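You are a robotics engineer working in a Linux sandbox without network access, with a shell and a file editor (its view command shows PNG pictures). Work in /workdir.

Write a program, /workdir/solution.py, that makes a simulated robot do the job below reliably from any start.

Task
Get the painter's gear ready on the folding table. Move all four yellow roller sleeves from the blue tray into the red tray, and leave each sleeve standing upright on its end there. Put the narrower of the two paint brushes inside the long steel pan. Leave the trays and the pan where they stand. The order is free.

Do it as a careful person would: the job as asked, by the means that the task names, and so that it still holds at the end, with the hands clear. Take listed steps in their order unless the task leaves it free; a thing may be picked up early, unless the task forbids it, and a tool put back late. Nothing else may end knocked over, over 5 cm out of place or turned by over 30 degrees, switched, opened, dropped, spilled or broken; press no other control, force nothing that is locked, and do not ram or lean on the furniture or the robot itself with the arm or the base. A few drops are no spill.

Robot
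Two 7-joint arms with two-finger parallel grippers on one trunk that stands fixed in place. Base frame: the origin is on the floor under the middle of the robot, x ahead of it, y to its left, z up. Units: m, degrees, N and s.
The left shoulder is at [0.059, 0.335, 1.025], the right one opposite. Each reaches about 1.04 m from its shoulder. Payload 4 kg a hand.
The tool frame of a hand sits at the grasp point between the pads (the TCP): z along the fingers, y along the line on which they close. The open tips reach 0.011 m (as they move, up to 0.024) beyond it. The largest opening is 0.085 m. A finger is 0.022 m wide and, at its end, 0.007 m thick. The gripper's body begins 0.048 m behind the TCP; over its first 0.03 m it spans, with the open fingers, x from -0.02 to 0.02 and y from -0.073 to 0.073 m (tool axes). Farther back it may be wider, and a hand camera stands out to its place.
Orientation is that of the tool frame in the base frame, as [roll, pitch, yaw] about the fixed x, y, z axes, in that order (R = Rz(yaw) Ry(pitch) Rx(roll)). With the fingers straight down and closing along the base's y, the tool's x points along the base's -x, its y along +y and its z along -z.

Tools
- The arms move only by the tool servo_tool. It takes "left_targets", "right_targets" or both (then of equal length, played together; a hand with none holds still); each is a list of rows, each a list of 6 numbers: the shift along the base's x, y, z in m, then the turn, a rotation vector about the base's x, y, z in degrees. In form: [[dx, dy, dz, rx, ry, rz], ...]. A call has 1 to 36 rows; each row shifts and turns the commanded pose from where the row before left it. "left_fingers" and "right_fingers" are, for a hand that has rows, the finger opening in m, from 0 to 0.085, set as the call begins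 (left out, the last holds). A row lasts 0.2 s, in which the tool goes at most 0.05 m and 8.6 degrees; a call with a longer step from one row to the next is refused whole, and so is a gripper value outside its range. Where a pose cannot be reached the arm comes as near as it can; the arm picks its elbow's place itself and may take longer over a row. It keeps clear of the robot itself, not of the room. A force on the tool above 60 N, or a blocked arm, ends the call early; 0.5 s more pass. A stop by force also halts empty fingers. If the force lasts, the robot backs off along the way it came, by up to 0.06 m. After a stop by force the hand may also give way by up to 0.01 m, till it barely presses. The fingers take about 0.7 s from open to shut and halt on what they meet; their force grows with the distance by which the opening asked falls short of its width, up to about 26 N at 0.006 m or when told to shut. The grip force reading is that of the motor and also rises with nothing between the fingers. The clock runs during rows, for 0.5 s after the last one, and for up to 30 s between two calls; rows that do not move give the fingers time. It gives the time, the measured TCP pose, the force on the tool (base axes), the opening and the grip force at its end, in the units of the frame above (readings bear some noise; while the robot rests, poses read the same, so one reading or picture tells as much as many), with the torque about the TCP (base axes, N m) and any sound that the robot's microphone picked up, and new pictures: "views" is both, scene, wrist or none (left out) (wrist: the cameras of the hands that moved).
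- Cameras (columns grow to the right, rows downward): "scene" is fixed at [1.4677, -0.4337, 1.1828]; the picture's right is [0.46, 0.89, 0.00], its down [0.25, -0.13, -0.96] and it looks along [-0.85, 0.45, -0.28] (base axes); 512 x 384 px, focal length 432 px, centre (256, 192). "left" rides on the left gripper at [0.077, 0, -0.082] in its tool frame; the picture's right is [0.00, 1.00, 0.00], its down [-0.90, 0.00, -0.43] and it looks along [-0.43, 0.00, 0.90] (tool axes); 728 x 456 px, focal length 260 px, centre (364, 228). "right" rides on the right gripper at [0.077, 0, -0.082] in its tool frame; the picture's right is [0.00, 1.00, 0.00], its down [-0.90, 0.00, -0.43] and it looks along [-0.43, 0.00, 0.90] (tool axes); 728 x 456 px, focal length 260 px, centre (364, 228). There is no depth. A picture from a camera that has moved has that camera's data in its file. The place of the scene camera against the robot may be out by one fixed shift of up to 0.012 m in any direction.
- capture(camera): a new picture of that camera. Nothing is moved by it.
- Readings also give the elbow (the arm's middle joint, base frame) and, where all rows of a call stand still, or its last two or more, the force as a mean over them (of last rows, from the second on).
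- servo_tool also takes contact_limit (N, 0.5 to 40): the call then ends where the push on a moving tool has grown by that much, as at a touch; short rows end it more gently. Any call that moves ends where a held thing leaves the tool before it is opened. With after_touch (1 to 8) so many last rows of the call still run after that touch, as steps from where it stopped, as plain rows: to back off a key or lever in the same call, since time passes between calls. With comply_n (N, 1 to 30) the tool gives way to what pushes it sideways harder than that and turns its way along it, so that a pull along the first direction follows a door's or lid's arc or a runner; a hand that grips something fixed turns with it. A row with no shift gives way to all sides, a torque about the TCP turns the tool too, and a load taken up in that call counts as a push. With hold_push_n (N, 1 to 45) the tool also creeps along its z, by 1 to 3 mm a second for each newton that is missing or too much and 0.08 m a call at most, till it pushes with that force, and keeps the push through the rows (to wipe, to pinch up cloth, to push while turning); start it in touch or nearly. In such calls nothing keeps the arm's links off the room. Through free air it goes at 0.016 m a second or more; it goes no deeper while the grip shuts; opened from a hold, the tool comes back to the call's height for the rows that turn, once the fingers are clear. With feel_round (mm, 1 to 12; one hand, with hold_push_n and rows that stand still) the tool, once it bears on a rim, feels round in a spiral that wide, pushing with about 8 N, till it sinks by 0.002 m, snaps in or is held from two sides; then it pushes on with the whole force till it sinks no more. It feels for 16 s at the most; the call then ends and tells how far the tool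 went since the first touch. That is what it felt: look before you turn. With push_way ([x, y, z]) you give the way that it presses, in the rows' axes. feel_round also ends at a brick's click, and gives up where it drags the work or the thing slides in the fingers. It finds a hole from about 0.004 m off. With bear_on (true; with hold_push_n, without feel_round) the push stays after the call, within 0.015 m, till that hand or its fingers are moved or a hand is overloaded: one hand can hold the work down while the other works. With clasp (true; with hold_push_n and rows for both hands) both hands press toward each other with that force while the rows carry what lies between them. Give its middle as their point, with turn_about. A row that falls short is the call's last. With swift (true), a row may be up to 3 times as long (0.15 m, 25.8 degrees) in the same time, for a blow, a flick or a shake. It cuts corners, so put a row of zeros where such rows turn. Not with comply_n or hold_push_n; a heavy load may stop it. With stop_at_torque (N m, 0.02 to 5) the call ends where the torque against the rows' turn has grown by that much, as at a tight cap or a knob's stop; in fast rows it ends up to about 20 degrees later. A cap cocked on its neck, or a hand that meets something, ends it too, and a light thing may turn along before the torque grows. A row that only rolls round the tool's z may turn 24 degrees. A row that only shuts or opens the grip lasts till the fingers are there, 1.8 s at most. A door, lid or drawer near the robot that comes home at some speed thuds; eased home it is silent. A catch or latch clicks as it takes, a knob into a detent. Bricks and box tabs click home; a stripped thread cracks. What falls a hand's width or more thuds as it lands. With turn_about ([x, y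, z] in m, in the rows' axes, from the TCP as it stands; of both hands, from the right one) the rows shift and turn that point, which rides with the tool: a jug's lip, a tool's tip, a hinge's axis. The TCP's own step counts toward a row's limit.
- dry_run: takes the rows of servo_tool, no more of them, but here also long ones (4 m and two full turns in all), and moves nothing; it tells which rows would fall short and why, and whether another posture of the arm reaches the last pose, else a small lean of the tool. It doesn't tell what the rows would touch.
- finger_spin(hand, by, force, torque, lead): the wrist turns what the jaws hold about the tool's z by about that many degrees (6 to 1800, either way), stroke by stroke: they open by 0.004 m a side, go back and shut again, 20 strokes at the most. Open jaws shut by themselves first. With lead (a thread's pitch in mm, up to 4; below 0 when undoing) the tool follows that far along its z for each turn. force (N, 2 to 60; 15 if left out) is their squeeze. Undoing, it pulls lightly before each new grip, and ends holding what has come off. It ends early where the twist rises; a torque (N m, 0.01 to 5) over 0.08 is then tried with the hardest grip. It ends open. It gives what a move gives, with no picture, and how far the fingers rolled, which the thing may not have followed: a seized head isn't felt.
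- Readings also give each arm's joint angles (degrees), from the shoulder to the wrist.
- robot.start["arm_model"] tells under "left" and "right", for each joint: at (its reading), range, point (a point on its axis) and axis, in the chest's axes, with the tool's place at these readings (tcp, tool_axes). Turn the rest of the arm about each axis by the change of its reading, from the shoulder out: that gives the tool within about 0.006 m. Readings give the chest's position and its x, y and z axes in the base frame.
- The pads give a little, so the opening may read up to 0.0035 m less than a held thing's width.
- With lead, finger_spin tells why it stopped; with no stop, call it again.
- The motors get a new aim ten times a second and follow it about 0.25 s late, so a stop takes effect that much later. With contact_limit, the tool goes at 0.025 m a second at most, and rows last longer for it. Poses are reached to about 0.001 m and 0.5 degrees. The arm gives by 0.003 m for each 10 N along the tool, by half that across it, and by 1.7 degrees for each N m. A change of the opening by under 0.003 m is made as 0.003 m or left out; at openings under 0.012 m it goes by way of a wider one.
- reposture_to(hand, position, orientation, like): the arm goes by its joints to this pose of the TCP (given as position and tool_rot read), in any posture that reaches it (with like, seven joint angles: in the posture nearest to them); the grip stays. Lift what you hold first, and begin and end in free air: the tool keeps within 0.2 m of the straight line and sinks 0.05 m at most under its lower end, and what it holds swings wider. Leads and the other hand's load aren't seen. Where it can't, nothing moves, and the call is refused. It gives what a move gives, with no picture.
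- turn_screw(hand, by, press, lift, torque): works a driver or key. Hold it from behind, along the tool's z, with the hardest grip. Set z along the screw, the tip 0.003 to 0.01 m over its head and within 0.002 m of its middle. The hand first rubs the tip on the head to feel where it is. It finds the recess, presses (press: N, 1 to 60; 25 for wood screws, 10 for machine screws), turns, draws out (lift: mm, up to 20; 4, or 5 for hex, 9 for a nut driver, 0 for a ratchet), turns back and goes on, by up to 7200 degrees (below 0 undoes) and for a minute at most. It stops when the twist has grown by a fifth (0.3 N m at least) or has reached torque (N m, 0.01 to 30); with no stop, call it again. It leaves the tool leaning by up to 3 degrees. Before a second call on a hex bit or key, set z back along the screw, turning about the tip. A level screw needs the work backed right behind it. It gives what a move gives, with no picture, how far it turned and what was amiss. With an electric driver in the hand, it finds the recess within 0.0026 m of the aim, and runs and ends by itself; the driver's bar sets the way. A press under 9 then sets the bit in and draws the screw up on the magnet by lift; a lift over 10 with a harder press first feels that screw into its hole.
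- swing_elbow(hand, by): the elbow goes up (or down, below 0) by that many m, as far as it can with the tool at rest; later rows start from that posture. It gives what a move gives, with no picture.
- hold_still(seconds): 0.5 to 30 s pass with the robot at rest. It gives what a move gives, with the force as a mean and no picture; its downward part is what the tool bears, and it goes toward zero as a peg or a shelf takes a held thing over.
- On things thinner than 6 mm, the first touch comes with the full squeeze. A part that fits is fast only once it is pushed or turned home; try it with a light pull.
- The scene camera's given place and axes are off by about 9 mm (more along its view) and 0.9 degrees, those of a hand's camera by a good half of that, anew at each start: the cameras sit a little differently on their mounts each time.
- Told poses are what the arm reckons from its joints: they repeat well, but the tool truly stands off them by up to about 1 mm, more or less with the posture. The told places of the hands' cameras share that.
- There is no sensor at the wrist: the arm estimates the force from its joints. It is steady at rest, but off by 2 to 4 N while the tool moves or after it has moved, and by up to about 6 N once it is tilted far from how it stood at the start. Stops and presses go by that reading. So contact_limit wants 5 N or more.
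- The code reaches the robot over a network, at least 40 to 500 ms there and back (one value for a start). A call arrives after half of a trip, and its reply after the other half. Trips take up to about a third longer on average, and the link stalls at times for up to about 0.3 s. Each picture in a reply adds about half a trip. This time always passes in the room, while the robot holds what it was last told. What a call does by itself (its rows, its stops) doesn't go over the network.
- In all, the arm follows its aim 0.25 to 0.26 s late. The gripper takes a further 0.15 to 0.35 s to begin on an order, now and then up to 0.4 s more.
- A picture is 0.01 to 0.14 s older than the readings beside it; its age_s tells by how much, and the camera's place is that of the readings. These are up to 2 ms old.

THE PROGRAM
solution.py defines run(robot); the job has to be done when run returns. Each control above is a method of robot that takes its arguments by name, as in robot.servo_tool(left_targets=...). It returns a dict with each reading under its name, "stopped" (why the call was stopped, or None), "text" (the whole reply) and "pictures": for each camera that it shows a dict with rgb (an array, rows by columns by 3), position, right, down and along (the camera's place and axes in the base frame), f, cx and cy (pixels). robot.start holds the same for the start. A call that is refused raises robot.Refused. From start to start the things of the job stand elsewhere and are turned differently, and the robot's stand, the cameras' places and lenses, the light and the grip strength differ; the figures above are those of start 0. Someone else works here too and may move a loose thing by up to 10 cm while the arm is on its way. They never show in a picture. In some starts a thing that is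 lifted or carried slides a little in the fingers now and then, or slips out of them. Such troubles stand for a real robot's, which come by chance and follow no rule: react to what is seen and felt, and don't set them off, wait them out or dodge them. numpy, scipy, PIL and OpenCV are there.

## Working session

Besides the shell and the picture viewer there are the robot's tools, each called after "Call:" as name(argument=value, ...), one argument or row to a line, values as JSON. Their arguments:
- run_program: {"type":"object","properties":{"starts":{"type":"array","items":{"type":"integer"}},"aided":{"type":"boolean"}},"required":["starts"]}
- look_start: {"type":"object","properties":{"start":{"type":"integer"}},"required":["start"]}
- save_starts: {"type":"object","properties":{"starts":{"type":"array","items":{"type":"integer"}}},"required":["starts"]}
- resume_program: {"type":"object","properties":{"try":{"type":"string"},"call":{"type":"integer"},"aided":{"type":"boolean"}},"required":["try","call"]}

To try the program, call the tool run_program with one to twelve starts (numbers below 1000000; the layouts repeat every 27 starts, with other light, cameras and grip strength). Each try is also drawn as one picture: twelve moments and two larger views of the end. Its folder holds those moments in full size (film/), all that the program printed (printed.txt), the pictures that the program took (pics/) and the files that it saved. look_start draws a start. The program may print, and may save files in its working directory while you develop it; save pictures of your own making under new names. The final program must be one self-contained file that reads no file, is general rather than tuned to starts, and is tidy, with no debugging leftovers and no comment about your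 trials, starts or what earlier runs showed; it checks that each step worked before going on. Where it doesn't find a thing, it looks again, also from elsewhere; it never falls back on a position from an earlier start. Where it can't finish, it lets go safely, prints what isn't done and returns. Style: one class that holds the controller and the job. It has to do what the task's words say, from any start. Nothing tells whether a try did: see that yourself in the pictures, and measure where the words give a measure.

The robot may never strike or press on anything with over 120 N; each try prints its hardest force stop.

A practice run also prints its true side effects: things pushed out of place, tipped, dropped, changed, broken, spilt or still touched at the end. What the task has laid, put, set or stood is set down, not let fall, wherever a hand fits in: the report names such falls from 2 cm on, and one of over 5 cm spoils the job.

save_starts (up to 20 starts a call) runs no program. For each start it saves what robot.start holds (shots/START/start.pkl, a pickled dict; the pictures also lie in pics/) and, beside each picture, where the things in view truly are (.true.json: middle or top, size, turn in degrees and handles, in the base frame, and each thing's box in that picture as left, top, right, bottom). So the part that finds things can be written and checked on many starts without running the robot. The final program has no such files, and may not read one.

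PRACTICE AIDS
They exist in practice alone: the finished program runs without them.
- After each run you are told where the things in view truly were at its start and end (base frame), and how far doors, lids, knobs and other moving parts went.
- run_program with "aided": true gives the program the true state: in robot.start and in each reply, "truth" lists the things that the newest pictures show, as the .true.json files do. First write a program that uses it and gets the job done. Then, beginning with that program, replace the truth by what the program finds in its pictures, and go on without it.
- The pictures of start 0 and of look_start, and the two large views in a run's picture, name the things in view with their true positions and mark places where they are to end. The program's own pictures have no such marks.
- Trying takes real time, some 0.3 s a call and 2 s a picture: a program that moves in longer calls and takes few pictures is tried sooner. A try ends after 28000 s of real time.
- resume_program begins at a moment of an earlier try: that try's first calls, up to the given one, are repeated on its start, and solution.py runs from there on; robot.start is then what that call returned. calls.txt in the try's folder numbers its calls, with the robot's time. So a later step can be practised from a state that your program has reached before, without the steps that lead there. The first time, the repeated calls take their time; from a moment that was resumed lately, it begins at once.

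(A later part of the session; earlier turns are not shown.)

```bash
cd /workdir; cat src/60_survey.py src/99_run.py; echo ------; cat dev/hook.py dev/mode.py dev/trouble.py dev/plain.py dev/lg.sh build.sh
```

```text
    # ---------------------------------------------------------------- the job

    def first_views(self):
        """Turn the cameras to the far side of the hands, taking pictures from changing angles."""
        self.go_both({hand: self.raised(hand, self.aim[hand], self.high) for hand in HANDS})
        wound = {hand: np.sign(arm["at"][6] * arm["axis"][6][2]) for hand, arm in self.state["arm_model"].items()}
        views = []
        for x, y, twist, tilt in ((0.48, 0.30, 115, 12), (0.54, 0.30, 55, 25), (0.56, 0.38, 0, 48),
                                  (0.62, 0.42, -45, 22), (0.72, 0.27, 0, 38)):
            self.go_both({hand: pose_of((x, side * y, self.high), attitude(wound[hand] * twist, tilt, 0))
                          for hand, side in HANDS.items()})
            views += [self.snap(hand) for hand in HANDS]
        return views

    def row_of_views(self, x, tilt, sideways):
        """Four pictures from above, along a line across the table."""
        views = []
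        for middle in (sideways, -sideways):
            self.go_both({hand: pose_of((x, middle + 0.28 * side, self.high), attitude(0, tilt))
                          for hand, side in HANDS.items()}, left_fingers=WIDE_OPEN, right_fingers=WIDE_OPEN)
            views += [self.snap(hand) for hand in HANDS]
        for hand in HANDS:
            self.unwind(hand)
        return views

    def set_up_cameras(self):
        views = self.first_views()
        for row in (*SURVEY_ROWS, None):
            if self.calibrate(views):
                self.balance_colours(views)
                self.high = self.table + 0.38
                return
            if row:
                views += self.row_of_views(*row)
        raise RuntimeError("the pictures show too little to calibrate the cameras")

    def survey(self):
        """Find everything afresh, from further places as long as something is missing."""
        self.rise(*HANDS)
        views = self.row_of_views(*SURVEY_ROWS[0])
        for row in SURVEY_ROWS[1:]:
            views += self.row_of_views(*row)
            self.red, self.blue = (self.find_container(views, colour, TRAY) for colour in ("red", "blue"))
            self.pan = self.find_container(views, "steel", PAN)
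            self.sleeves = self.find_sleeves(views)
            self.brush, self.wide_brush = self.find_brushes(views)
            if all((self.red, self.blue, self.pan, self.brush, self.wide_brush)) and len(self.sleeves) == SLEEVE_COUNT:
                return

    @staticmethod
    def inside(thing, container):
        """Whether a thing lies within a container's rim, and under it unless it is a standing sleeve."""
        if not (thing and container):
            return False
        corners = to_local(container.pose, to_base(thing.pose, np.vstack(thing.shape.parts)))
        return (np.all(abs(corners[:, :2]) < container.shape.size.rim)
                and (thing.shape is STANDING or np.all(corners[:, 2] < 0)))

    def is_stood(self, sleeve):
        """Whether a sleeve stands in the red tray where a hand set it down."""
        return (sleeve.shape is STANDING and self.inside(sleeve, self.red)
                and any(np.linalg.norm(to_local(self.red.pose, sleeve.pose[:3, 3]) - spot) < 0.015
                        or gap(sleeve.pose, pose)[0] < 0.015 for spot, pose in self.stood_at))

    def undone(self):
        missing = SLEEVE_COUNT - sum(map(self.is_stood, self.sleeves))
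        notes = [f"{missing} of the roller sleeves not stood in the red tray"] if missing else []
        return notes + ([] if self.inside(self.brush, self.pan) else ["the narrow brush not inside the steel pan"])

    def stand_next_sleeve(self):
        """Stand one more sleeve in the red tray, the nearest first; False if none is left that can be."""
        waiting = [sleeve for sleeve in self.sleeves if self.red and not self.is_stood(sleeve)]
        waiting.sort(key=lambda sleeve: np.linalg.norm((sleeve.pose - self.red.pose)[:2, 3]))
        grips = (self.choose(sleeve, self.sleeve_grips(sleeve), self.rests_in_tray) for sleeve in waiting)
        grip = next(filter(None, grips), None)
        if grip is None:
            return False
        self.pick_up(grip)
        top = self.set_down(grip, self.bring(grip, self.red))
        top = pose_of((*top[:2, 3], self.table + FLOOR + SLEEVE_LENGTH))
        self.stood_at.append((to_local(self.red.pose, top[:3, 3]), top))
        seen = self.fit([self.snap(grip.hand)], STANDING, top)
        if seen.share < 0.5 or not self.is_stood(seen):
            raise RuntimeError("the sleeve doesn't show where it was set down")
        vars(grip.thing).update(vars(seen))
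        return True

    def lay_brush(self):
        """Lay the narrow brush in the pan, or first nearer on the table; False if there is nothing to do."""
        brush = self.brush
        if not (brush and self.pan) or self.inside(brush, self.pan):
            return False
        container, grip = self.pan, self.choose(brush, self.brush_grips(brush), self.rests_in_pan)
        if grip is None:
            container, grip = None, self.choose(brush, self.brush_grips(brush, ferrule_too=True), self.rests_nearer)
        if grip is None:
            return False
        self.pick_up(grip)
        self.set_down(grip, self.bring(grip, container))
        return True

    def work(self):
        """Do what can be done after one survey; whether anything was moved."""
        moved = False
        while self.stand_next_sleeve():
            moved = True
        return self.lay_brush() or moved

    def run(self):
        setbacks = (RuntimeError, self.robot.Refused)
        idle, notes = 0, ["nothing begun"]
        for rounds_left in reversed(range(ROUNDS)):
            try:
                if self.table is None:
                    self.set_up_cameras()
                self.survey()
                notes = self.undone()
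                if not notes or not rounds_left or idle == 2:
                    break
                idle = 0 if self.work() else idle + 1
            except setbacks as setback:
                print("Looking again:", setback)
                self.let_go_safely()
        try:
            self.park(*HANDS)
        except setbacks as setback:
            print("The hands aren't parked:", setback)
        print("Not done: " + "; ".join(notes) if notes else "Done.")

def run(robot):
    PainterJob(robot).run()
------

# ---- dev harness
import pickle, builtins, time
_lf=open('log.txt','w')
def log(*a): builtins.print(*a,file=_lf,flush=True)
def D(f): return 'None' if f is None else f"{f.share:.2f} {np.round(f.pose[:3,3],3).tolist()} y{bearing(f.pose[:,0]):.0f} p{np.degrees(np.arcsin(f.pose[2,0])):.0f}"+(f" w{f.shape.width:.3f}" if hasattr(f.shape,'width') else '')
def P(T): return f"{np.round(T[:3,3],3).tolist()} tw{twist_of(T):.0f} ti{tilt_of(T):.0f}"
class Dev(PainterJob):
    def __init__(s,robot):
        s.views=[]; s.truth=[]; s.tag='first'
        cap=robot.capture
        def capture(**k):
            r=cap(**k); s.truth=r.get('truth') or []; return r
        robot.capture=capture
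        super().__init__(robot)
    def snap(s,hand):
        v=super().snap(hand); s.views.append(dict(vars(v),truth=s.truth,tag=s.tag,clock=s.state['clock'])); return v
    def servo(s,tracks,**o):
        r=super().servo(tracks,**o)
        for h in tracks:
            if len(tracks)==2 and not r: continue
            T=s.tool(h); log(f"  {s.state['clock']:.1f} {h[0]} n{len(tracks[h])} {np.round(T[:3,3],4).tolist()} tw{twist_of(T):.0f} ti{tilt_of(T):.0f} err{1000*gap(T,tracks[h][-1])[0]:.1f} o{s.opening(h)} g{s.state[h+'_grip_force']} F{s.state[h+'_wrist_force']} j{[round(a) for a in s.state[h+'_joint angles']]}",list(o.values()) or '',(r or '')[:70])
        extra=[l for l in s.state['text'].split('\n') if not l.startswith(('left_','right_','chest','clock','stopped','truth')) and 'joints allow' not in l]
        if extra: log('   TEXT',str(extra)[:300])
        return r
    def survey(s):
        s.tag='survey'; t=time.process_time(); super().survey(); s.tag='work'
        log('SURVEY %.1fs'%(time.process_time()-t),s.state['clock'],'red',D(s.red),'blue',D(s.blue),'pan',D(s.pan),'\n   brush',D(s.brush),'wide',D(s.wide_brush),'\n   sleeves',' | '.join(D(x) for x in s.sleeves))
    def fit(s,views,shape,pose,give=None):
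        f=super().fit(views,shape,pose,give)
        if len(views)==1:
            log('   FIT',len(s.views)-1,shape.layer,D(f),'n',f.visible,'shift',np.round((f.pose-pose)[:3,3]*1000,1).tolist())
            n={'yellow':'roller sleeve','pale':'roller sleeve','wood':'sash brush'}.get(shape.layer) or 'sash brush'*(shape.layer=='steel') or 'roller sleeve'
            T=s.true(n)
            if T: t=min(T,key=lambda t:np.linalg.norm(np.array(t['centre'])-s.tool(views[0].hand)[:3,3]+[0,0,0.09*(n[0]=='r')])); log('      true',t['centre'],t['yaw'],t['tilt'])
        return f
    def choose(s,thing,grips,rests):
        t=time.process_time(); g=super().choose(thing,grips,rests); log('CHOOSE %.1fs'%(time.process_time()-t),D(thing),rests.__name__,g and (g.hand,P(g.pose),g.open)); return g
    def reachable(s,hand,w):
        r=super().reachable(hand,w)
        if not r: log('   UNREACHABLE',hand,[P(x) for x in w],s.robot.dry_run(**{hand+'_targets':s.rows_through([s.aim[hand],*w])})['text'][:400])
        return r
    def unwind(s,hand):
        a=s.state[hand+'_joint angles']; super().unwind(hand); b=s.state[hand+'_joint angles']
        if a!=b: log('UNWIND',hand,a,b,s.state['clock'],s.state['text'][:200])
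    def let_go_safely(s): log('SETBACK',s.state['clock']); super().let_go_safely()
    def save(s):
        pickle.dump(dict(views=s.views,start={k:v for k,v in s.robot.start.items() if k!='pictures'},mount=s.mount,table=s.table,outline=s.table_outline),open('views.pkl','wb'))
    def true(s,name): return [t for t in s.truth if t['name']==name and 'centre' in t]
MODES=['far']; FAR_ANGLES=(-70,50); FAR_YAW=10; DROP_AT=(0.2,0.8)
import os
class Trouble(Dev):
    """dev only: scripted troubles. MODES: far (brush put elsewhere first), dropb, drops"""
    def __init__(s,robot):
        super().__init__(robot)
        seed=int(np.asarray(robot.start['pictures']['left']['rgb'],np.int64).sum()); s.rng=np.random.default_rng(seed)
        s.todo=set(MODES); s.victim=int(s.rng.integers(4)); s.count=0; s.busy=False; log('TROUBLE',os.getcwd(),s.todo,s.victim)
    def lay_brush(s):
        if 'far' in s.todo and s.brush and s.pan:
            s.todo.discard('far'); s.busy=True; b=s.brush
            try:
                for _ in range(20):
                    a=np.radians(s.rng.uniform(*FAR_ANGLES)); r=s.rng.uniform(0.07,0.1); dyaw=s.rng.uniform(-FAR_YAW,FAR_YAW)
                    goal=pose_of((*(b.pose[:2,3]+r*np.array([np.cos(a),np.sin(a)])),s.table+0.0085),turn((bearing(b.pose[:,0])+dyaw)*UP))
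                    def rests_far(grip): yield 0,goal
                    g=s.choose(b,[x for x in s.brush_grips(b,True) if x.held>0.04],rests_far)
                    if g: break
                log('TROUBLE far',P(goal),dyaw); s.pick_up(g); s.set_down(g,s.bring(g,None))
            finally: s.busy=False
            return True
        return super().lay_brush()
    def pick_up(s,grip):
        super().pick_up(grip); s.arm=None
        if s.busy: return
        if grip.press:
            if 'drops' in s.todo and s.count==s.victim: s.arm='drops'
            s.count+=1
        elif 'dropb' in s.todo and grip.rests.__name__=='rests_in_pan': s.arm='dropb'
    def servo(s,tracks,**o):
        if getattr(s,'arm',None) and s.load and len(tracks)==1:
            (h,t),=tracks.items()
            if np.linalg.norm((t[-1]-t[0])[:2,3])>0.12:
                k=int(len(t)*s.rng.uniform(*DROP_AT))+1; s.todo.discard(s.arm); s.arm=None
                super().servo({h:t[:k]}); log('TROUBLE drop at',P(s.tool(h)))
                super().servo({h:[s.aim[h]]*6},**{h+'_fingers':s.load.release+0.01}); super().servo({h:[s.aim[h]]*6},**{h+'_fingers':s.load.squeeze})
                return 'the held thing left the tool'
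        return super().servo(tracks,**o)
def run(robot):
    j=Trouble(robot)
    try: j.run()
    finally: j.save(); log('END',j.state['clock'],j.table,{h:m.round(2).tolist() for h,m in j.mount.items()})
def run(robot):
    j=Dev(robot)
    try: j.run()
    finally: j.save(); log('END',j.state['clock'],j.table,{h:m.round(2).tolist() for h,m in j.mount.items()})
#!/bin/bash
# brief log: dev/lg.sh RUN  (events only)
for d in /workdir/runs/$1*; do echo "== $d"; grep -E 'TROUBLE|rests_in_pan|rests_nearer|SURVEY|SETBACK|UNREACH|UNWIND|TEXT|END|^   brush|None|held thing|fell short' $d/log.txt | cut -c1-${2:-200}; done
#!/bin/bash
cd /workdir; cat src/*.py > job.py; cat job.py "$@" > solution.py
```

```bash
cd /workdir; echo "MODES=['drops','dropb']; FAR_ANGLES=(-70,50); FAR_YAW=10; DROP_AT=(0.2,0.8)" > dev/mode.py; ./build.sh dev/hook.py dev/mode.py dev/trouble.py; python3 -c "import ast;ast.parse(open('solution.py').read())"
```

```text
(no output)
```

Call:
run_program(
  starts=[201,202,203,204,205,206],
  aided=true,
)

```text
start 201: the program ran to its end; ended at 408 s after 231 calls; force stops 0; side effects: none; picture: runs/012_start201/film.png
truly, at the start (base frame, m): roller sleeve middle [0.645, -0.16, 0.859], turned 0.0 degrees; brass tee bin top [0.69, -0.38, 0.744], turned 0.0 degrees; roller sleeve middle [0.645, -0.04, 0.859], turned 0.0 degrees; roller sleeve middle [0.735, -0.16, 0.859], turned 0.0 degrees; roller sleeve middle [0.735, -0.04, 0.859], turned 0.0 degrees; sash brush middle [0.948, 0.115, 0.748], turned 150.0 degrees; mud pan middle [0.68, 0.23, 0.78], turned 90.0 degrees
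truly, at the end (base frame, m): roller sleeve middle [0.644, -0.443, 0.859], turned 0.0 degrees; roller sleeve middle [0.643, -0.315, 0.859], turned 0.0 degrees; roller sleeve middle [0.734, -0.443, 0.859], turned 0.0 degrees; roller sleeve middle [0.732, -0.316, 0.859], turned 0.0 degrees; sash brush middle [0.679, 0.233, 0.752], turned 90.0 degrees; mud pan middle [0.68, 0.23, 0.78], turned 90.0 degrees
truly, parts that move: tape measure hook slides from 0 (shut) to 70 (open) mm: -0 at the start, -0 to -0 on the way, -0 at the end
Looking again: something is in the way under the load
Looking again: the left hand lost what it held
Looking again: the left hand lost what it held
Done.

start 202: the program ran to its end; ended at 701 s after 296 calls; force stops 0; side effects: sleeve tipped; sleeve tipped; sleeve tipped; sleeve on the floor; tee bin was pushed out of place; elbow bin was pushed out of place; picture: runs/012_start202/film.png
truly, at the start (base frame, m): roller sleeve middle [0.595, -0.06, 0.859], turned 0.0 degrees; brass tee bin top [0.64, -0.28, 0.744], turned 0.0 degrees; roller sleeve middle [0.595, 0.06, 0.859], turned 0.0 degrees; roller sleeve middle [0.685, -0.06, 0.859], turned 0.0 degrees; roller sleeve middle [0.685, 0.06, 0.859], turned 0.0 degrees; sash brush middle [0.898, 0.215, 0.748], turned 150.0 degrees; mud pan middle [0.63, 0.33, 0.78], turned 90.0 degrees; copper elbow bin middle [0.64, 0.0, 0.77], turned 0.0 degrees; brass tee bin middle [0.64, -0.28, 0.77], turned 0.0 degrees
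truly, at the end (base frame, m): roller sleeve middle [0.692, -0.646, 0.859], turned -60.0 degrees; brass tee bin top [0.698, -0.571, 0.744], turned 32.0 degrees; roller sleeve middle [0.371, 0.005, 0.071], turned -55.0 degrees; roller sleeve middle [0.768, -0.597, 0.859], turned 54.0 degrees; roller sleeve middle [0.301, -0.154, 0.052], turned -104.0 degrees; sash brush middle [0.637, 0.319, 0.752], turned 95.0 degrees; mud pan middle [0.63, 0.329, 0.78], turned 90.0 degrees; brass tee bin middle [0.698, -0.571, 0.77], turned 32.0 degrees
truly, parts that move: heat pump remote power button slides from 0 (shut) to 3 (open) mm: -0 at the start, -0 to -0 on the way, -0 at the end; heat pump remote warmer button slides from 0 (shut) to 3 (open) mm: -0 at the start, -0 to -0 on the way, -0 at the end
Looking again: something is in the way under the load
Looking again: the sleeve doesn't show where it was set down
Looking again: the left hand lost what it held
Looking again: the thing to be picked up isn't where it was
Not done: 2 of the roller sleeves not stood in the red tray

start 203: the program ran to its end; ended at 439 s after 186 calls; force stops 0; side effects: sleeve tipped; sleeve on the floor; tee bin was pushed out of place; picture: runs/012_start203/film.png
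truly, at the start (base frame, m): roller sleeve middle [0.595, -0.11, 0.859], turned 0.0 degrees; brass tee bin top [0.64, -0.33, 0.744], turned 0.0 degrees; roller sleeve middle [0.595, 0.01, 0.859], turned 0.0 degrees; roller sleeve middle [0.685, -0.11, 0.859], turned 0.0 degrees; roller sleeve middle [0.685, 0.01, 0.859], turned 0.0 degrees; sash brush middle [0.898, 0.165, 0.748], turned 150.0 degrees; mud pan middle [0.63, 0.28, 0.78], turned 90.0 degrees; copper elbow bin middle [0.64, -0.05, 0.77], turned 0.0 degrees
truly, at the end (base frame, m): roller sleeve middle [0.218, -0.559, 0.028], turned 88.0 degrees; brass tee bin top [0.018, -0.973, 0.004], turned 160.0 degrees; roller sleeve middle [0.595, 0.01, 0.859], turned 0.0 degrees; roller sleeve middle [0.682, -0.105, 0.859], turned 0.0 degrees; roller sleeve middle [0.685, 0.01, 0.859], turned 0.0 degrees; sash brush middle [0.644, 0.272, 0.752], turned 95.0 degrees; mud pan middle [0.63, 0.279, 0.78], turned 90.0 degrees
truly, parts that move: left nail slides from 0 (shut) to 26 (open) mm: 0 at the start, 0 to 0 on the way, 0 at the end; heat pump remote power button slides from 0 (shut) to 3 (open) mm: -0 at the start, -0 to -0 on the way, -0 at the end; heat pump remote warmer button slides from 0 (shut) to 3 (open) mm: -0 at the start, -0 to -0 on the way, -0 at the end; heat pump remote cooler button slides from 0 (shut) to 3 (open) mm: -0 at the start, -0 to -0 on the way, -0 at the end
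Looking again: the container isn't where it was
Looking again: the left hand lost what it held
Not done: 4 of the roller sleeves not stood in the red tray

start 204: the program ran to its end; ended at 353 s after 173 calls; force stops 0; side effects: none; picture: runs/012_start204/film.png
truly, at the start (base frame, m): roller sleeve middle [0.595, -0.06, 0.859], turned 0.0 degrees; brass tee bin top [0.64, -0.28, 0.744], turned 0.0 degrees; roller sleeve middle [0.595, 0.06, 0.859], turned 0.0 degrees; roller sleeve middle [0.685, -0.06, 0.859], turned 0.0 degrees; roller sleeve middle [0.685, 0.06, 0.859], turned 0.0 degrees; sash brush middle [0.898, 0.215, 0.748], turned 150.0 degrees; mud pan middle [0.63, 0.33, 0.78], turned 90.0 degrees; copper elbow bin middle [0.64, 0.0, 0.77], turned 0.0 degrees
truly, at the end (base frame, m): roller sleeve middle [0.595, -0.343, 0.859], turned 0.0 degrees; roller sleeve middle [0.594, -0.214, 0.859], turned 0.0 degrees; roller sleeve middle [0.684, -0.344, 0.859], turned 0.0 degrees; roller sleeve middle [0.684, -0.216, 0.859], turned 0.0 degrees; sash brush middle [0.628, 0.319, 0.752], turned 92.0 degrees; mud pan middle [0.63, 0.329, 0.78], turned 90.0 degrees
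truly, parts that move: tape measure hook slides from 0 (shut) to 70 (open) mm: -0 at the start, -0 to -0 on the way, -0 at the end; heat pump remote power button slides from 0 (shut) to 3 (open) mm: -0 at the start, -0 to -0 on the way, -0 at the end; heat pump remote warmer button slides from 0 (shut) to 3 (open) mm: -0 at the start, -0 to -0 on the way, -0 at the end; heat pump remote cooler button slides from 0 (shut) to 3 (open) mm: -0 at the start, -0 to -0 on the way, -0 at the end
Looking again: something is in the way under the load
Looking again: the left hand lost what it held
Done.

start 205: the program ran to its end; ended at 465 s after 218 calls; force stops 0; side effects: none; picture: runs/012_start205/film.png
truly, at the start (base frame, m): roller sleeve middle [0.595, -0.16, 0.859], turned 0.0 degrees; brass tee bin top [0.64, -0.38, 0.744], turned 0.0 degrees; roller sleeve middle [0.595, -0.04, 0.859], turned 0.0 degrees; roller sleeve middle [0.685, -0.16, 0.859], turned 0.0 degrees; roller sleeve middle [0.685, -0.04, 0.859], turned 0.0 degrees; sash brush middle [0.898, 0.115, 0.748], turned 150.0 degrees; mud pan middle [0.63, 0.23, 0.78], turned 90.0 degrees; brass tee bin middle [0.64, -0.38, 0.77], turned 0.0 degrees; copper elbow bin middle [0.64, -0.1, 0.77], turned 0.0 degrees
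truly, at the end (base frame, m): roller sleeve middle [0.593, -0.442, 0.859], turned 0.0 degrees; brass tee bin top [0.64, -0.38, 0.744], turned 0.0 degrees; roller sleeve middle [0.594, -0.313, 0.859], turned 0.0 degrees; roller sleeve middle [0.683, -0.443, 0.859], turned 0.0 degrees; roller sleeve middle [0.685, -0.314, 0.859], turned 0.0 degrees; sash brush middle [0.746, 0.177, 0.763], turned 94.0 degrees; mud pan middle [0.63, 0.23, 0.78], turned 90.0 degrees; brass tee bin middle [0.64, -0.38, 0.77], turned 0.0 degrees
Looking again: the right hand lost what it held
Looking again: the left hand lost what it held
Not done: the narrow brush not inside the steel pan

start 206: the program ran to its end; ended at 392 s after 192 calls; force stops 0; side effects: none; picture: runs/012_start206/film.png
truly, at the start (base frame, m): roller sleeve middle [0.595, -0.11, 0.859], turned 0.0 degrees; brass tee bin top [0.64, -0.33, 0.744], turned 0.0 degrees; roller sleeve middle [0.595, 0.01, 0.859], turned 0.0 degrees; roller sleeve middle [0.685, -0.11, 0.859], turned 0.0 degrees; roller sleeve middle [0.685, 0.01, 0.859], turned 0.0 degrees; sash brush middle [0.898, 0.165, 0.748], turned 150.0 degrees; mud pan middle [0.63, 0.28, 0.78], turned 90.0 degrees; copper elbow bin middle [0.64, -0.05, 0.77], turned 0.0 degrees; brass tee bin middle [0.64, -0.33, 0.77], turned 0.0 degrees
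truly, at the end (base frame, m): roller sleeve middle [0.594, -0.393, 0.859], turned 0.0 degrees; roller sleeve middle [0.595, -0.265, 0.859], turned 0.0 degrees; roller sleeve middle [0.684, -0.394, 0.859], turned 0.0 degrees; roller sleeve middle [0.685, -0.267, 0.859], turned 0.0 degrees; sash brush middle [0.63, 0.277, 0.752], turned 91.0 degrees; mud pan middle [0.63, 0.28, 0.78], turned 90.0 degrees
Looking again: the right hand lost what it held
Looking again: the left hand lost what it held
Done.
```

```bash
cd /workdir; cut -c1-230 runs/012_start203/log.txt | head -90
```

```text
TROUBLE /workdir/runs/012_start203 {'dropb', 'drops'} 1
SURVEY 12.1s 30.8 red 0.96 [0.639, -0.33, 0.8] y90 p0 blue 0.86 [0.638, -0.053, 0.8] y90 p0 pan 0.82 [0.628, 0.279, 0.82] y90 p0 
   brush 0.84 [0.897, 0.163, 0.748] y150 p0 w0.051 wide 0.78 [0.905, -0.033, 0.748] y168 p0 w0.075 
   sleeves 0.94 [0.683, 0.009, 0.974] y0 p0 | 0.96 [0.684, -0.111, 0.974] y0 p0 | 0.94 [0.594, 0.009, 0.974] y0 p0 | 0.90 [0.594, -0.111, 0.974] y0 p0
  45.7 l n7 [0.5002, 0.5801, 1.1196] tw-0 ti15 err0.6 o0.0853 g0.1 F[-1.8, -0.6, 1.7] j[-35, 17, -1, 74, -9, 76, 36]  
CHOOSE 0.4s 0.90 [0.594, -0.111, 0.974] y0 p0 rests_in_tray ('right', '[0.592, -0.111, 0.948] tw0 ti28', 0.085)
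  47.8 r n7 [0.5915, -0.1109, 1.0319] tw-0 ti28 err0.7 o0.0853 g0.2 F[1.5, 0.6, 0.9] j[14, 23, -22, 89, 31, 49, -49] [0.085] 
   FIT 18 pale 0.89 [0.594, -0.11, 0.974] y0 p0 n 24 shift [-0.1, 0.7, 0.0]
      true [0.595, -0.11, 0.859] 0.0 0
  49.5 r n4 [0.5917, -0.1098, 0.9988] tw-0 ti28 err0.5 o0.0853 g0.1 F[3.7, -0.3, -0.2] j[16, 24, -20, 93, 34, 44, -53]  
  52.9 r n13 [0.5916, -0.1095, 0.9477] tw-0 ti28 err0.7 o0.0853 g0.0 F[1.9, 0.6, 0.4] j[18, 28, -16, 98, 38, 36, -59] [10] 
   FIT 19 pale 0.89 [0.594, -0.11, 0.974] y0 p0 n 24 shift [-0.1, -0.2, 0.0]
      true [0.595, -0.11, 0.859] 0.0 0
  55.9 r n7 [0.5918, -0.109, 0.9512] tw-0 ti28 err3.8 o0.0349 g9.5 F[2.6, 1.5, 4.8] j[18, 27, -16, 98, 38, 36, -59] [0.031] 
  58.0 r n7 [0.5916, -0.1096, 1.0434] tw-0 ti28 err1.0 o0.0349 g8.4 F[2.0, -0.2, -1.2] j[14, 22, -23, 88, 31, 51, -49]  
  62.5 r n19 [0.5913, -0.3934, 1.0427] tw-0 ti28 err0.7 o0.0349 g8.4 F[2.6, 0.2, 0.4] j[-31, 16, -28, 97, 7, 41, 1]  
   FIT 20 red 0.83 [0.638, -0.33, 0.8] y90 p0 n 130 shift [-0.5, 0.4, 0.0]
      true [0.595, -0.394, 0.95] 0.0 0
  64.7 r n6 [0.5915, -0.3933, 0.9825] tw-0 ti28 err0.9 o0.0349 g8.7 F[1.7, 0.0, -0.1] j[-29, 20, -25, 104, 11, 30, -1]  
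  67.5 r n12 [0.5919, -0.3928, 0.9516] tw-0 ti28 err14.1 o0.0349 g8.7 F[2.2, -1.1, 0.6] j[-26, 22, -23, 107, 13, 25, -3] [6.0] stopped in row 11 (right hand): the force on the tool changed by as mu
  68.8 r n3 [0.5911, -0.3936, 0.9514] tw-0 ti28 err1.1 o0.0349 g8.3 F[2.7, -2.1, -0.4] j[-27, 22, -23, 108, 12, 24, -3]  
  71.4 r n7 [0.5911, -0.3936, 0.9514] tw-0 ti28 err1.1 o0.0664 g0.1 F[2.9, -2.0, -0.2] j[-27, 22, -23, 108, 12, 24, -3] [0.066] 
  73.8 r n9 [0.5914, -0.3931, 1.0516] tw-0 ti28 err0.6 o0.0664 g0.0 F[4.1, 0.0, 0.2] j[-30, 15, -27, 96, 6, 42, 2]  
   FIT 21 pale 0.89 [0.592, -0.395, 0.974] y0 p0 n 24 shift [-0.8, -1.1, 0.0]
      true [0.593, -0.395, 0.859] 0.0 0
CHOOSE 0.3s 0.96 [0.684, -0.111, 0.974] y0 p0 rests_in_tray ('right', '[0.681, -0.111, 0.948] tw0 ti28', 0.085)
  78.2 r n13 [0.6812, -0.1116, 1.0323] tw-0 ti28 err0.8 o0.0853 g0.1 F[1.8, -0.5, 0.2] j[14, 33, -19, 73, 29, 53, -41] [0.085] 
   FIT 22 pale 0.89 [0.684, -0.11, 0.974] y0 p0 n 24 shift [-0.2, 0.4, 0.0]
      true [0.685, -0.11, 0.859] 0.0 0
  79.9 r n4 [0.6804, -0.1113, 0.9979] tw-0 ti28 err1.4 o0.0853 g0.1 F[2.9, -0.7, 0.7] j[14, 34, -18, 77, 30, 48, -43]  
  83.1 r n13 [0.681, -0.1111, 0.9481] tw-0 ti28 err0.8 o0.0853 g0.1 F[2.0, 0.0, 0.5] j[16, 37, -15, 82, 32, 41, -47] [10] 
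   FIT 23 pale 0.89 [0.684, -0.11, 0.974] y0 p0 n 24 shift [0.1, 0.2, 0.0]
      true [0.685, -0.11, 0.859] 0.0 0
  86.2 r n7 [0.6801, -0.1109, 0.9507] tw-0 ti28 err3.3 o0.0344 g9.6 F[1.9, -0.9, 4.9] j[16, 36, -15, 82, 33, 40, -47] [0.031] 
  88.4 r n7 [0.68, -0.1112, 1.0425] tw-0 ti28 err1.4 o0.0344 g9.2 F[2.0, -1.3, 1.0] j[14, 32, -18, 72, 27, 54, -40]  
  90.2 r n6 [0.6804, -0.1846, 1.0435] tw-0 ti28 err1.3 o0.0344 g9.1 F[2.6, 0.5, 0.6] j[4, 29, -21, 78, 25, 50, -32]  
TROUBLE drop at [0.68, -0.185, 1.044] tw-0 ti28
  92.7 r n6 [0.6806, -0.1849, 1.0425] tw-0 ti28 err1.0 o0.0764 g0.1 F[2.4, 0.5, 1.2] j[4, 29, -21, 78, 25, 50, -32] [0.076] 
  95.1 r n6 [0.6805, -0.1848, 1.0452] tw-0 ti28 err2.8 o0.0349 g8.3 F[0.8, 0.1, 4.0] j[4, 29, -21, 77, 25, 50, -32] [0.031] 
  96.3 r n3 [0.6805, -0.1848, 1.0452] tw-0 ti28 err2.8 o0.0349 g8.8 F[0.5, -0.1, 4.2] j[4, 29, -21, 77, 25, 50, -32]  
  99.8 r n14 [0.6807, -0.3944, 1.0424] tw-0 ti28 err0.4 o0.0349 g9.2 F[2.9, 0.7, -0.8] j[-26, 28, -28, 81, 15, 46, -4]  
   FIT 24 red 0.22 [0.667, -0.334, 0.8] y70 p0 n 116 shift [28.6, -3.6, 0.0]
      true [0.686, -0.388, 0.913] 0.0 3
   FIT 24 red 0.74 [0.602, -0.506, 0.8] y69 p0 n 129 shift [-1.8, -5.3, 0.0]
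      true [0.686, -0.388, 0.913] 0.0 3
  104.0 r n13 [0.6188, -0.5834, 1.043] tw0 ti28 err1.4 o0.0349 g8.9 F[2.5, 1.2, 1.1] j[-52, 30, -33, 79, 5, 50, 24]  
   TEXT ['heard: thud, thud, thud']
   FIT 25 red 0.00 [0.602, -0.506, 0.8] y69 p0 n 105 shift [0.0, 0.0, 0.0]
      true [0.625, -0.578, 0.913] 0.0 3
SETBACK 104.0
  107.9 r n12 [0.6193, -0.5828, 1.2195] tw0 ti28 err1.0 o0.0349 g9.1 F[2.5, -1.3, -0.1] j[-46, 29, -33, 46, 6, 82, 21]  
  114.5 r n30 [0.6815, -0.1109, 1.2197] tw-0 ti28 err0.8 o0.0349 g8.8 F[2.8, -2.0, 0.0] j[16, 35, -26, 34, 30, 88, -29]  
  119.0 r n19 [0.6824, -0.1095, 0.9892] tw-0 ti29 err6.7 o0.0351 g8.8 F[2.5, 0.1, 8.4] j[11, 36, -24, 78, 37, 48, -48]  
  120.2 r n12 [0.6831, -0.1108, 0.9889] tw-0 ti29 err51.3 o0.0349 g8.6 F[2.6, 0.0, 0.6] j[10, 36, -24, 78, 36, 48, -47] [6.0] stopped in row 3 (right hand): the force on the tool changed by as muc
  121.5 r n13 [0.6818, -0.1101, 0.9888] tw0 ti28 err51.2 o0.0349 g8.4 F[1.5, -0.7, 1.9] j[11, 36, -24, 77, 36, 48, -47] [6.0] stopped in row 3 (right hand): the force on the tool changed by as muc
  122.7 r n3 [0.6812, -0.1108, 0.9888] tw0 ti28 err0.9 o0.0349 g9.3 F[2.3, -0.5, 0.8] j[11, 36, -24, 78, 36, 48, -47]  
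  124.0 r n63 [0.6816, -0.111, 0.9888] tw0 ti28 err248.6 o0.0349 g8.9 F[1.9, -1.6, 2.0] j[11, 36, -24, 78, 36, 48, -47] [6.0] stopped in row 3 (right hand): the force on the tool changed by as muc
  126.7 r n7 [0.6814, -0.1108, 0.9889] tw0 ti28 err0.3 o0.0664 g0.0 F[2.1, -1.6, 1.3] j[11, 36, -24, 78, 36, 48, -47] [0.066] 
  128.5 r n6 [0.6814, -0.1107, 1.1199] tw0 ti28 err0.5 o0.0664 g0.1 F[2.4, -0.1, -0.2] j[11, 32, -26, 59, 30, 68, -37]  
SURVEY 44.2s 178.9 red None blue 0.85 [0.639, -0.05, 0.8] y90 p0 pan 0.89 [0.628, 0.278, 0.82] y90 p0 
   brush 0.83 [0.898, 0.163, 0.748] y150 p0 w0.052 wide 0.78 [0.905, -0.033, 0.748] y168 p0 w0.075 
   sleeves 0.97 [0.594, 0.009, 0.974] y0 p0 | 0.96 [0.68, -0.105, 0.974] y0 p0 | 0.93 [0.683, 0.008, 0.974] y0 p0
  199.4 r n15 [0.5004, -0.5803, 1.1201] tw0 ti15 err0.5 o0.0853 g0.0 F[1.6, -0.9, 0.6] j[-50, 19, -23, 74, 0, 76, 29]  
CHOOSE 0.4s 0.83 [0.898, 0.163, 0.748] y150 p0 w0.052 rests_in_pan ('left', '[0.928, 0.145, 0.769] tw-30 ti36', 0.046)
  204.2 l n16 [0.8776, 0.1742, 0.8494] tw-30 ti36 err0.7 o0.0463 g0.1 F[-1.9, -0.2, 2.6] j[-2, 64, -20, 50, 2, 35, 26] [0.046] 
   FIT 42 wood 0.73 [0.898, 0.163, 0.748] y150 p0 w0.052 n 142 shift [0.4, 0.3, 0.0]
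      true [0.898, 0.165, 0.748] 150.0 0
  205.9 l n4 [0.8984, 0.1626, 0.8168] tw-30 ti36 err0.9 o0.0463 g0.1 F[-3.5, -1.5, 1.6] j[0, 70, -19, 42, 3, 36, 27]  
  209.7 l n15 [0.9282, 0.1443, 0.7685] tw-30 ti36 err1.3 o0.0463 g0.0 F[-4.2, -1.7, 1.5] j[4, 80, -18, 26, 3, 41, 27] [10] 
   FIT 43 wood 0.84 [0.898, 0.164, 0.748] y150 p0 w0.052 n 74 shift [0.5, 0.6, 0.0]
      true [0.898, 0.165, 0.748] 150.0 0
  212.4 l n7 [0.9287, 0.145, 0.7688] tw-30 ti36 err0.4 o0.022 g24.9 F[-2.4, -0.5, 2.1] j[4, 80, -18, 26, 3, 42, 27] [0.0] 
  215.4 l n11 [0.9126, 0.1473, 0.9204] tw-30 ti36 err0.7 o0.022 g25.0 F[-4.3, -0.6, 1.4] j[4, 68, -17, 27, 2, 53, 24]  
  219.0 l n15 [0.6597, 0.2375, 0.9212] tw-83 ti49 err1.1 o0.022 g25.0 F[-1.2, -0.5, 1.7] j[-37, 62, -55, 70, -2, 60, 89]  
TROUBLE drop at [0.66, 0.238, 0.921] tw-83 ti49
  221.4 l n6 [0.6605, 0.2373, 0.9213] tw-83 ti49 err0.4 o0.0412 g0.0 F[-1.6, -0.6, 2.5] j[-37, 62, -55, 70, -2, 60, 89] [0.041] 
  223.9 l n6 [0.6605, 0.2373, 0.9213] tw-83 ti49 err0.4 o0.0 g14.1 F[-1.5, -0.3, 2.9] j[-37, 62, -55, 70, -2, 60, 89] [0] 
  225.1 l n3 [0.6605, 0.2372, 0.9213] tw-83 ti49 err0.5 o0.0 g13.9 F[-1.8, -0.3, 2.7] j[-37, 62, -55, 70, -2, 60, 89]  
SETBACK 225.1
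  227.4 l n8 [0.6602, 0.2371, 1.1204] tw-83 ti49 err0.7 o0.0 g13.7 F[-0.8, -0.5, 1.5] j[-33, 50, -57, 50, -7, 83, 76]  
SURVEY 45.3s 279.8 red None blue 0.85 [0.639, -0.05, 0.8] y90 p0 pan 0.85 [0.628, 0.277, 0.82] y90 p0 
   brush 0.83 [0.643, 0.27, 0.748] y95 p0 w0.051 wide 0.78 [0.905, -0.033, 0.748] y168 p0 w0.075 
   sleeves 0.97 [0.594, 0.009, 0.974] y0 p0 | 0.96 [0.68, -0.105, 0.974] y0 p0 | 0.93 [0.683, 0.008, 0.974] y0 p0
SURVEY 47.8s 349.7 red None blue 0.86 [0.639, -0.05, 0.8] y90 p0 pan 0.80 [0.628, 0.277, 0.82] y90 p0 
   brush 0.83 [0.643, 0.269, 0.748] y95 p0 w0.051 wide 0.81 [0.905, -0.033, 0.748] y168 p0 w0.075 
   sleeves 0.97 [0.594, 0.009, 0.974] y0 p0 | 0.96 [0.68, -0.105, 0.974] y0 p0 | 0.93 [0.683, 0.009, 0.974] y0 p0
SURVEY 47.2s 419.3 red None blue 0.87 [0.639, -0.05, 0.8] y90 p0 pan 0.83 [0.628, 0.277, 0.82] y90 p0 
   brush 0.84 [0.643, 0.269, 0.748] y95 p0 w0.051 wide 0.81 [0.905, -0.033, 0.748] y168 p0 w0.075 
   sleeves 0.97 [0.594, 0.009, 0.974] y0 p0 | 0.96 [0.68, -0.105, 0.974] y0 p0 | 0.93 [0.683, 0.009, 0.974] y0 p0
END 439.4 0.7401992277926026 {'left': [-0.19, 0.4, -0.09, 1.66, 1.66, 1.81], 'right': [-0.05, -0.1, 0.22, -3.83, 4.18, 4.27]}
```

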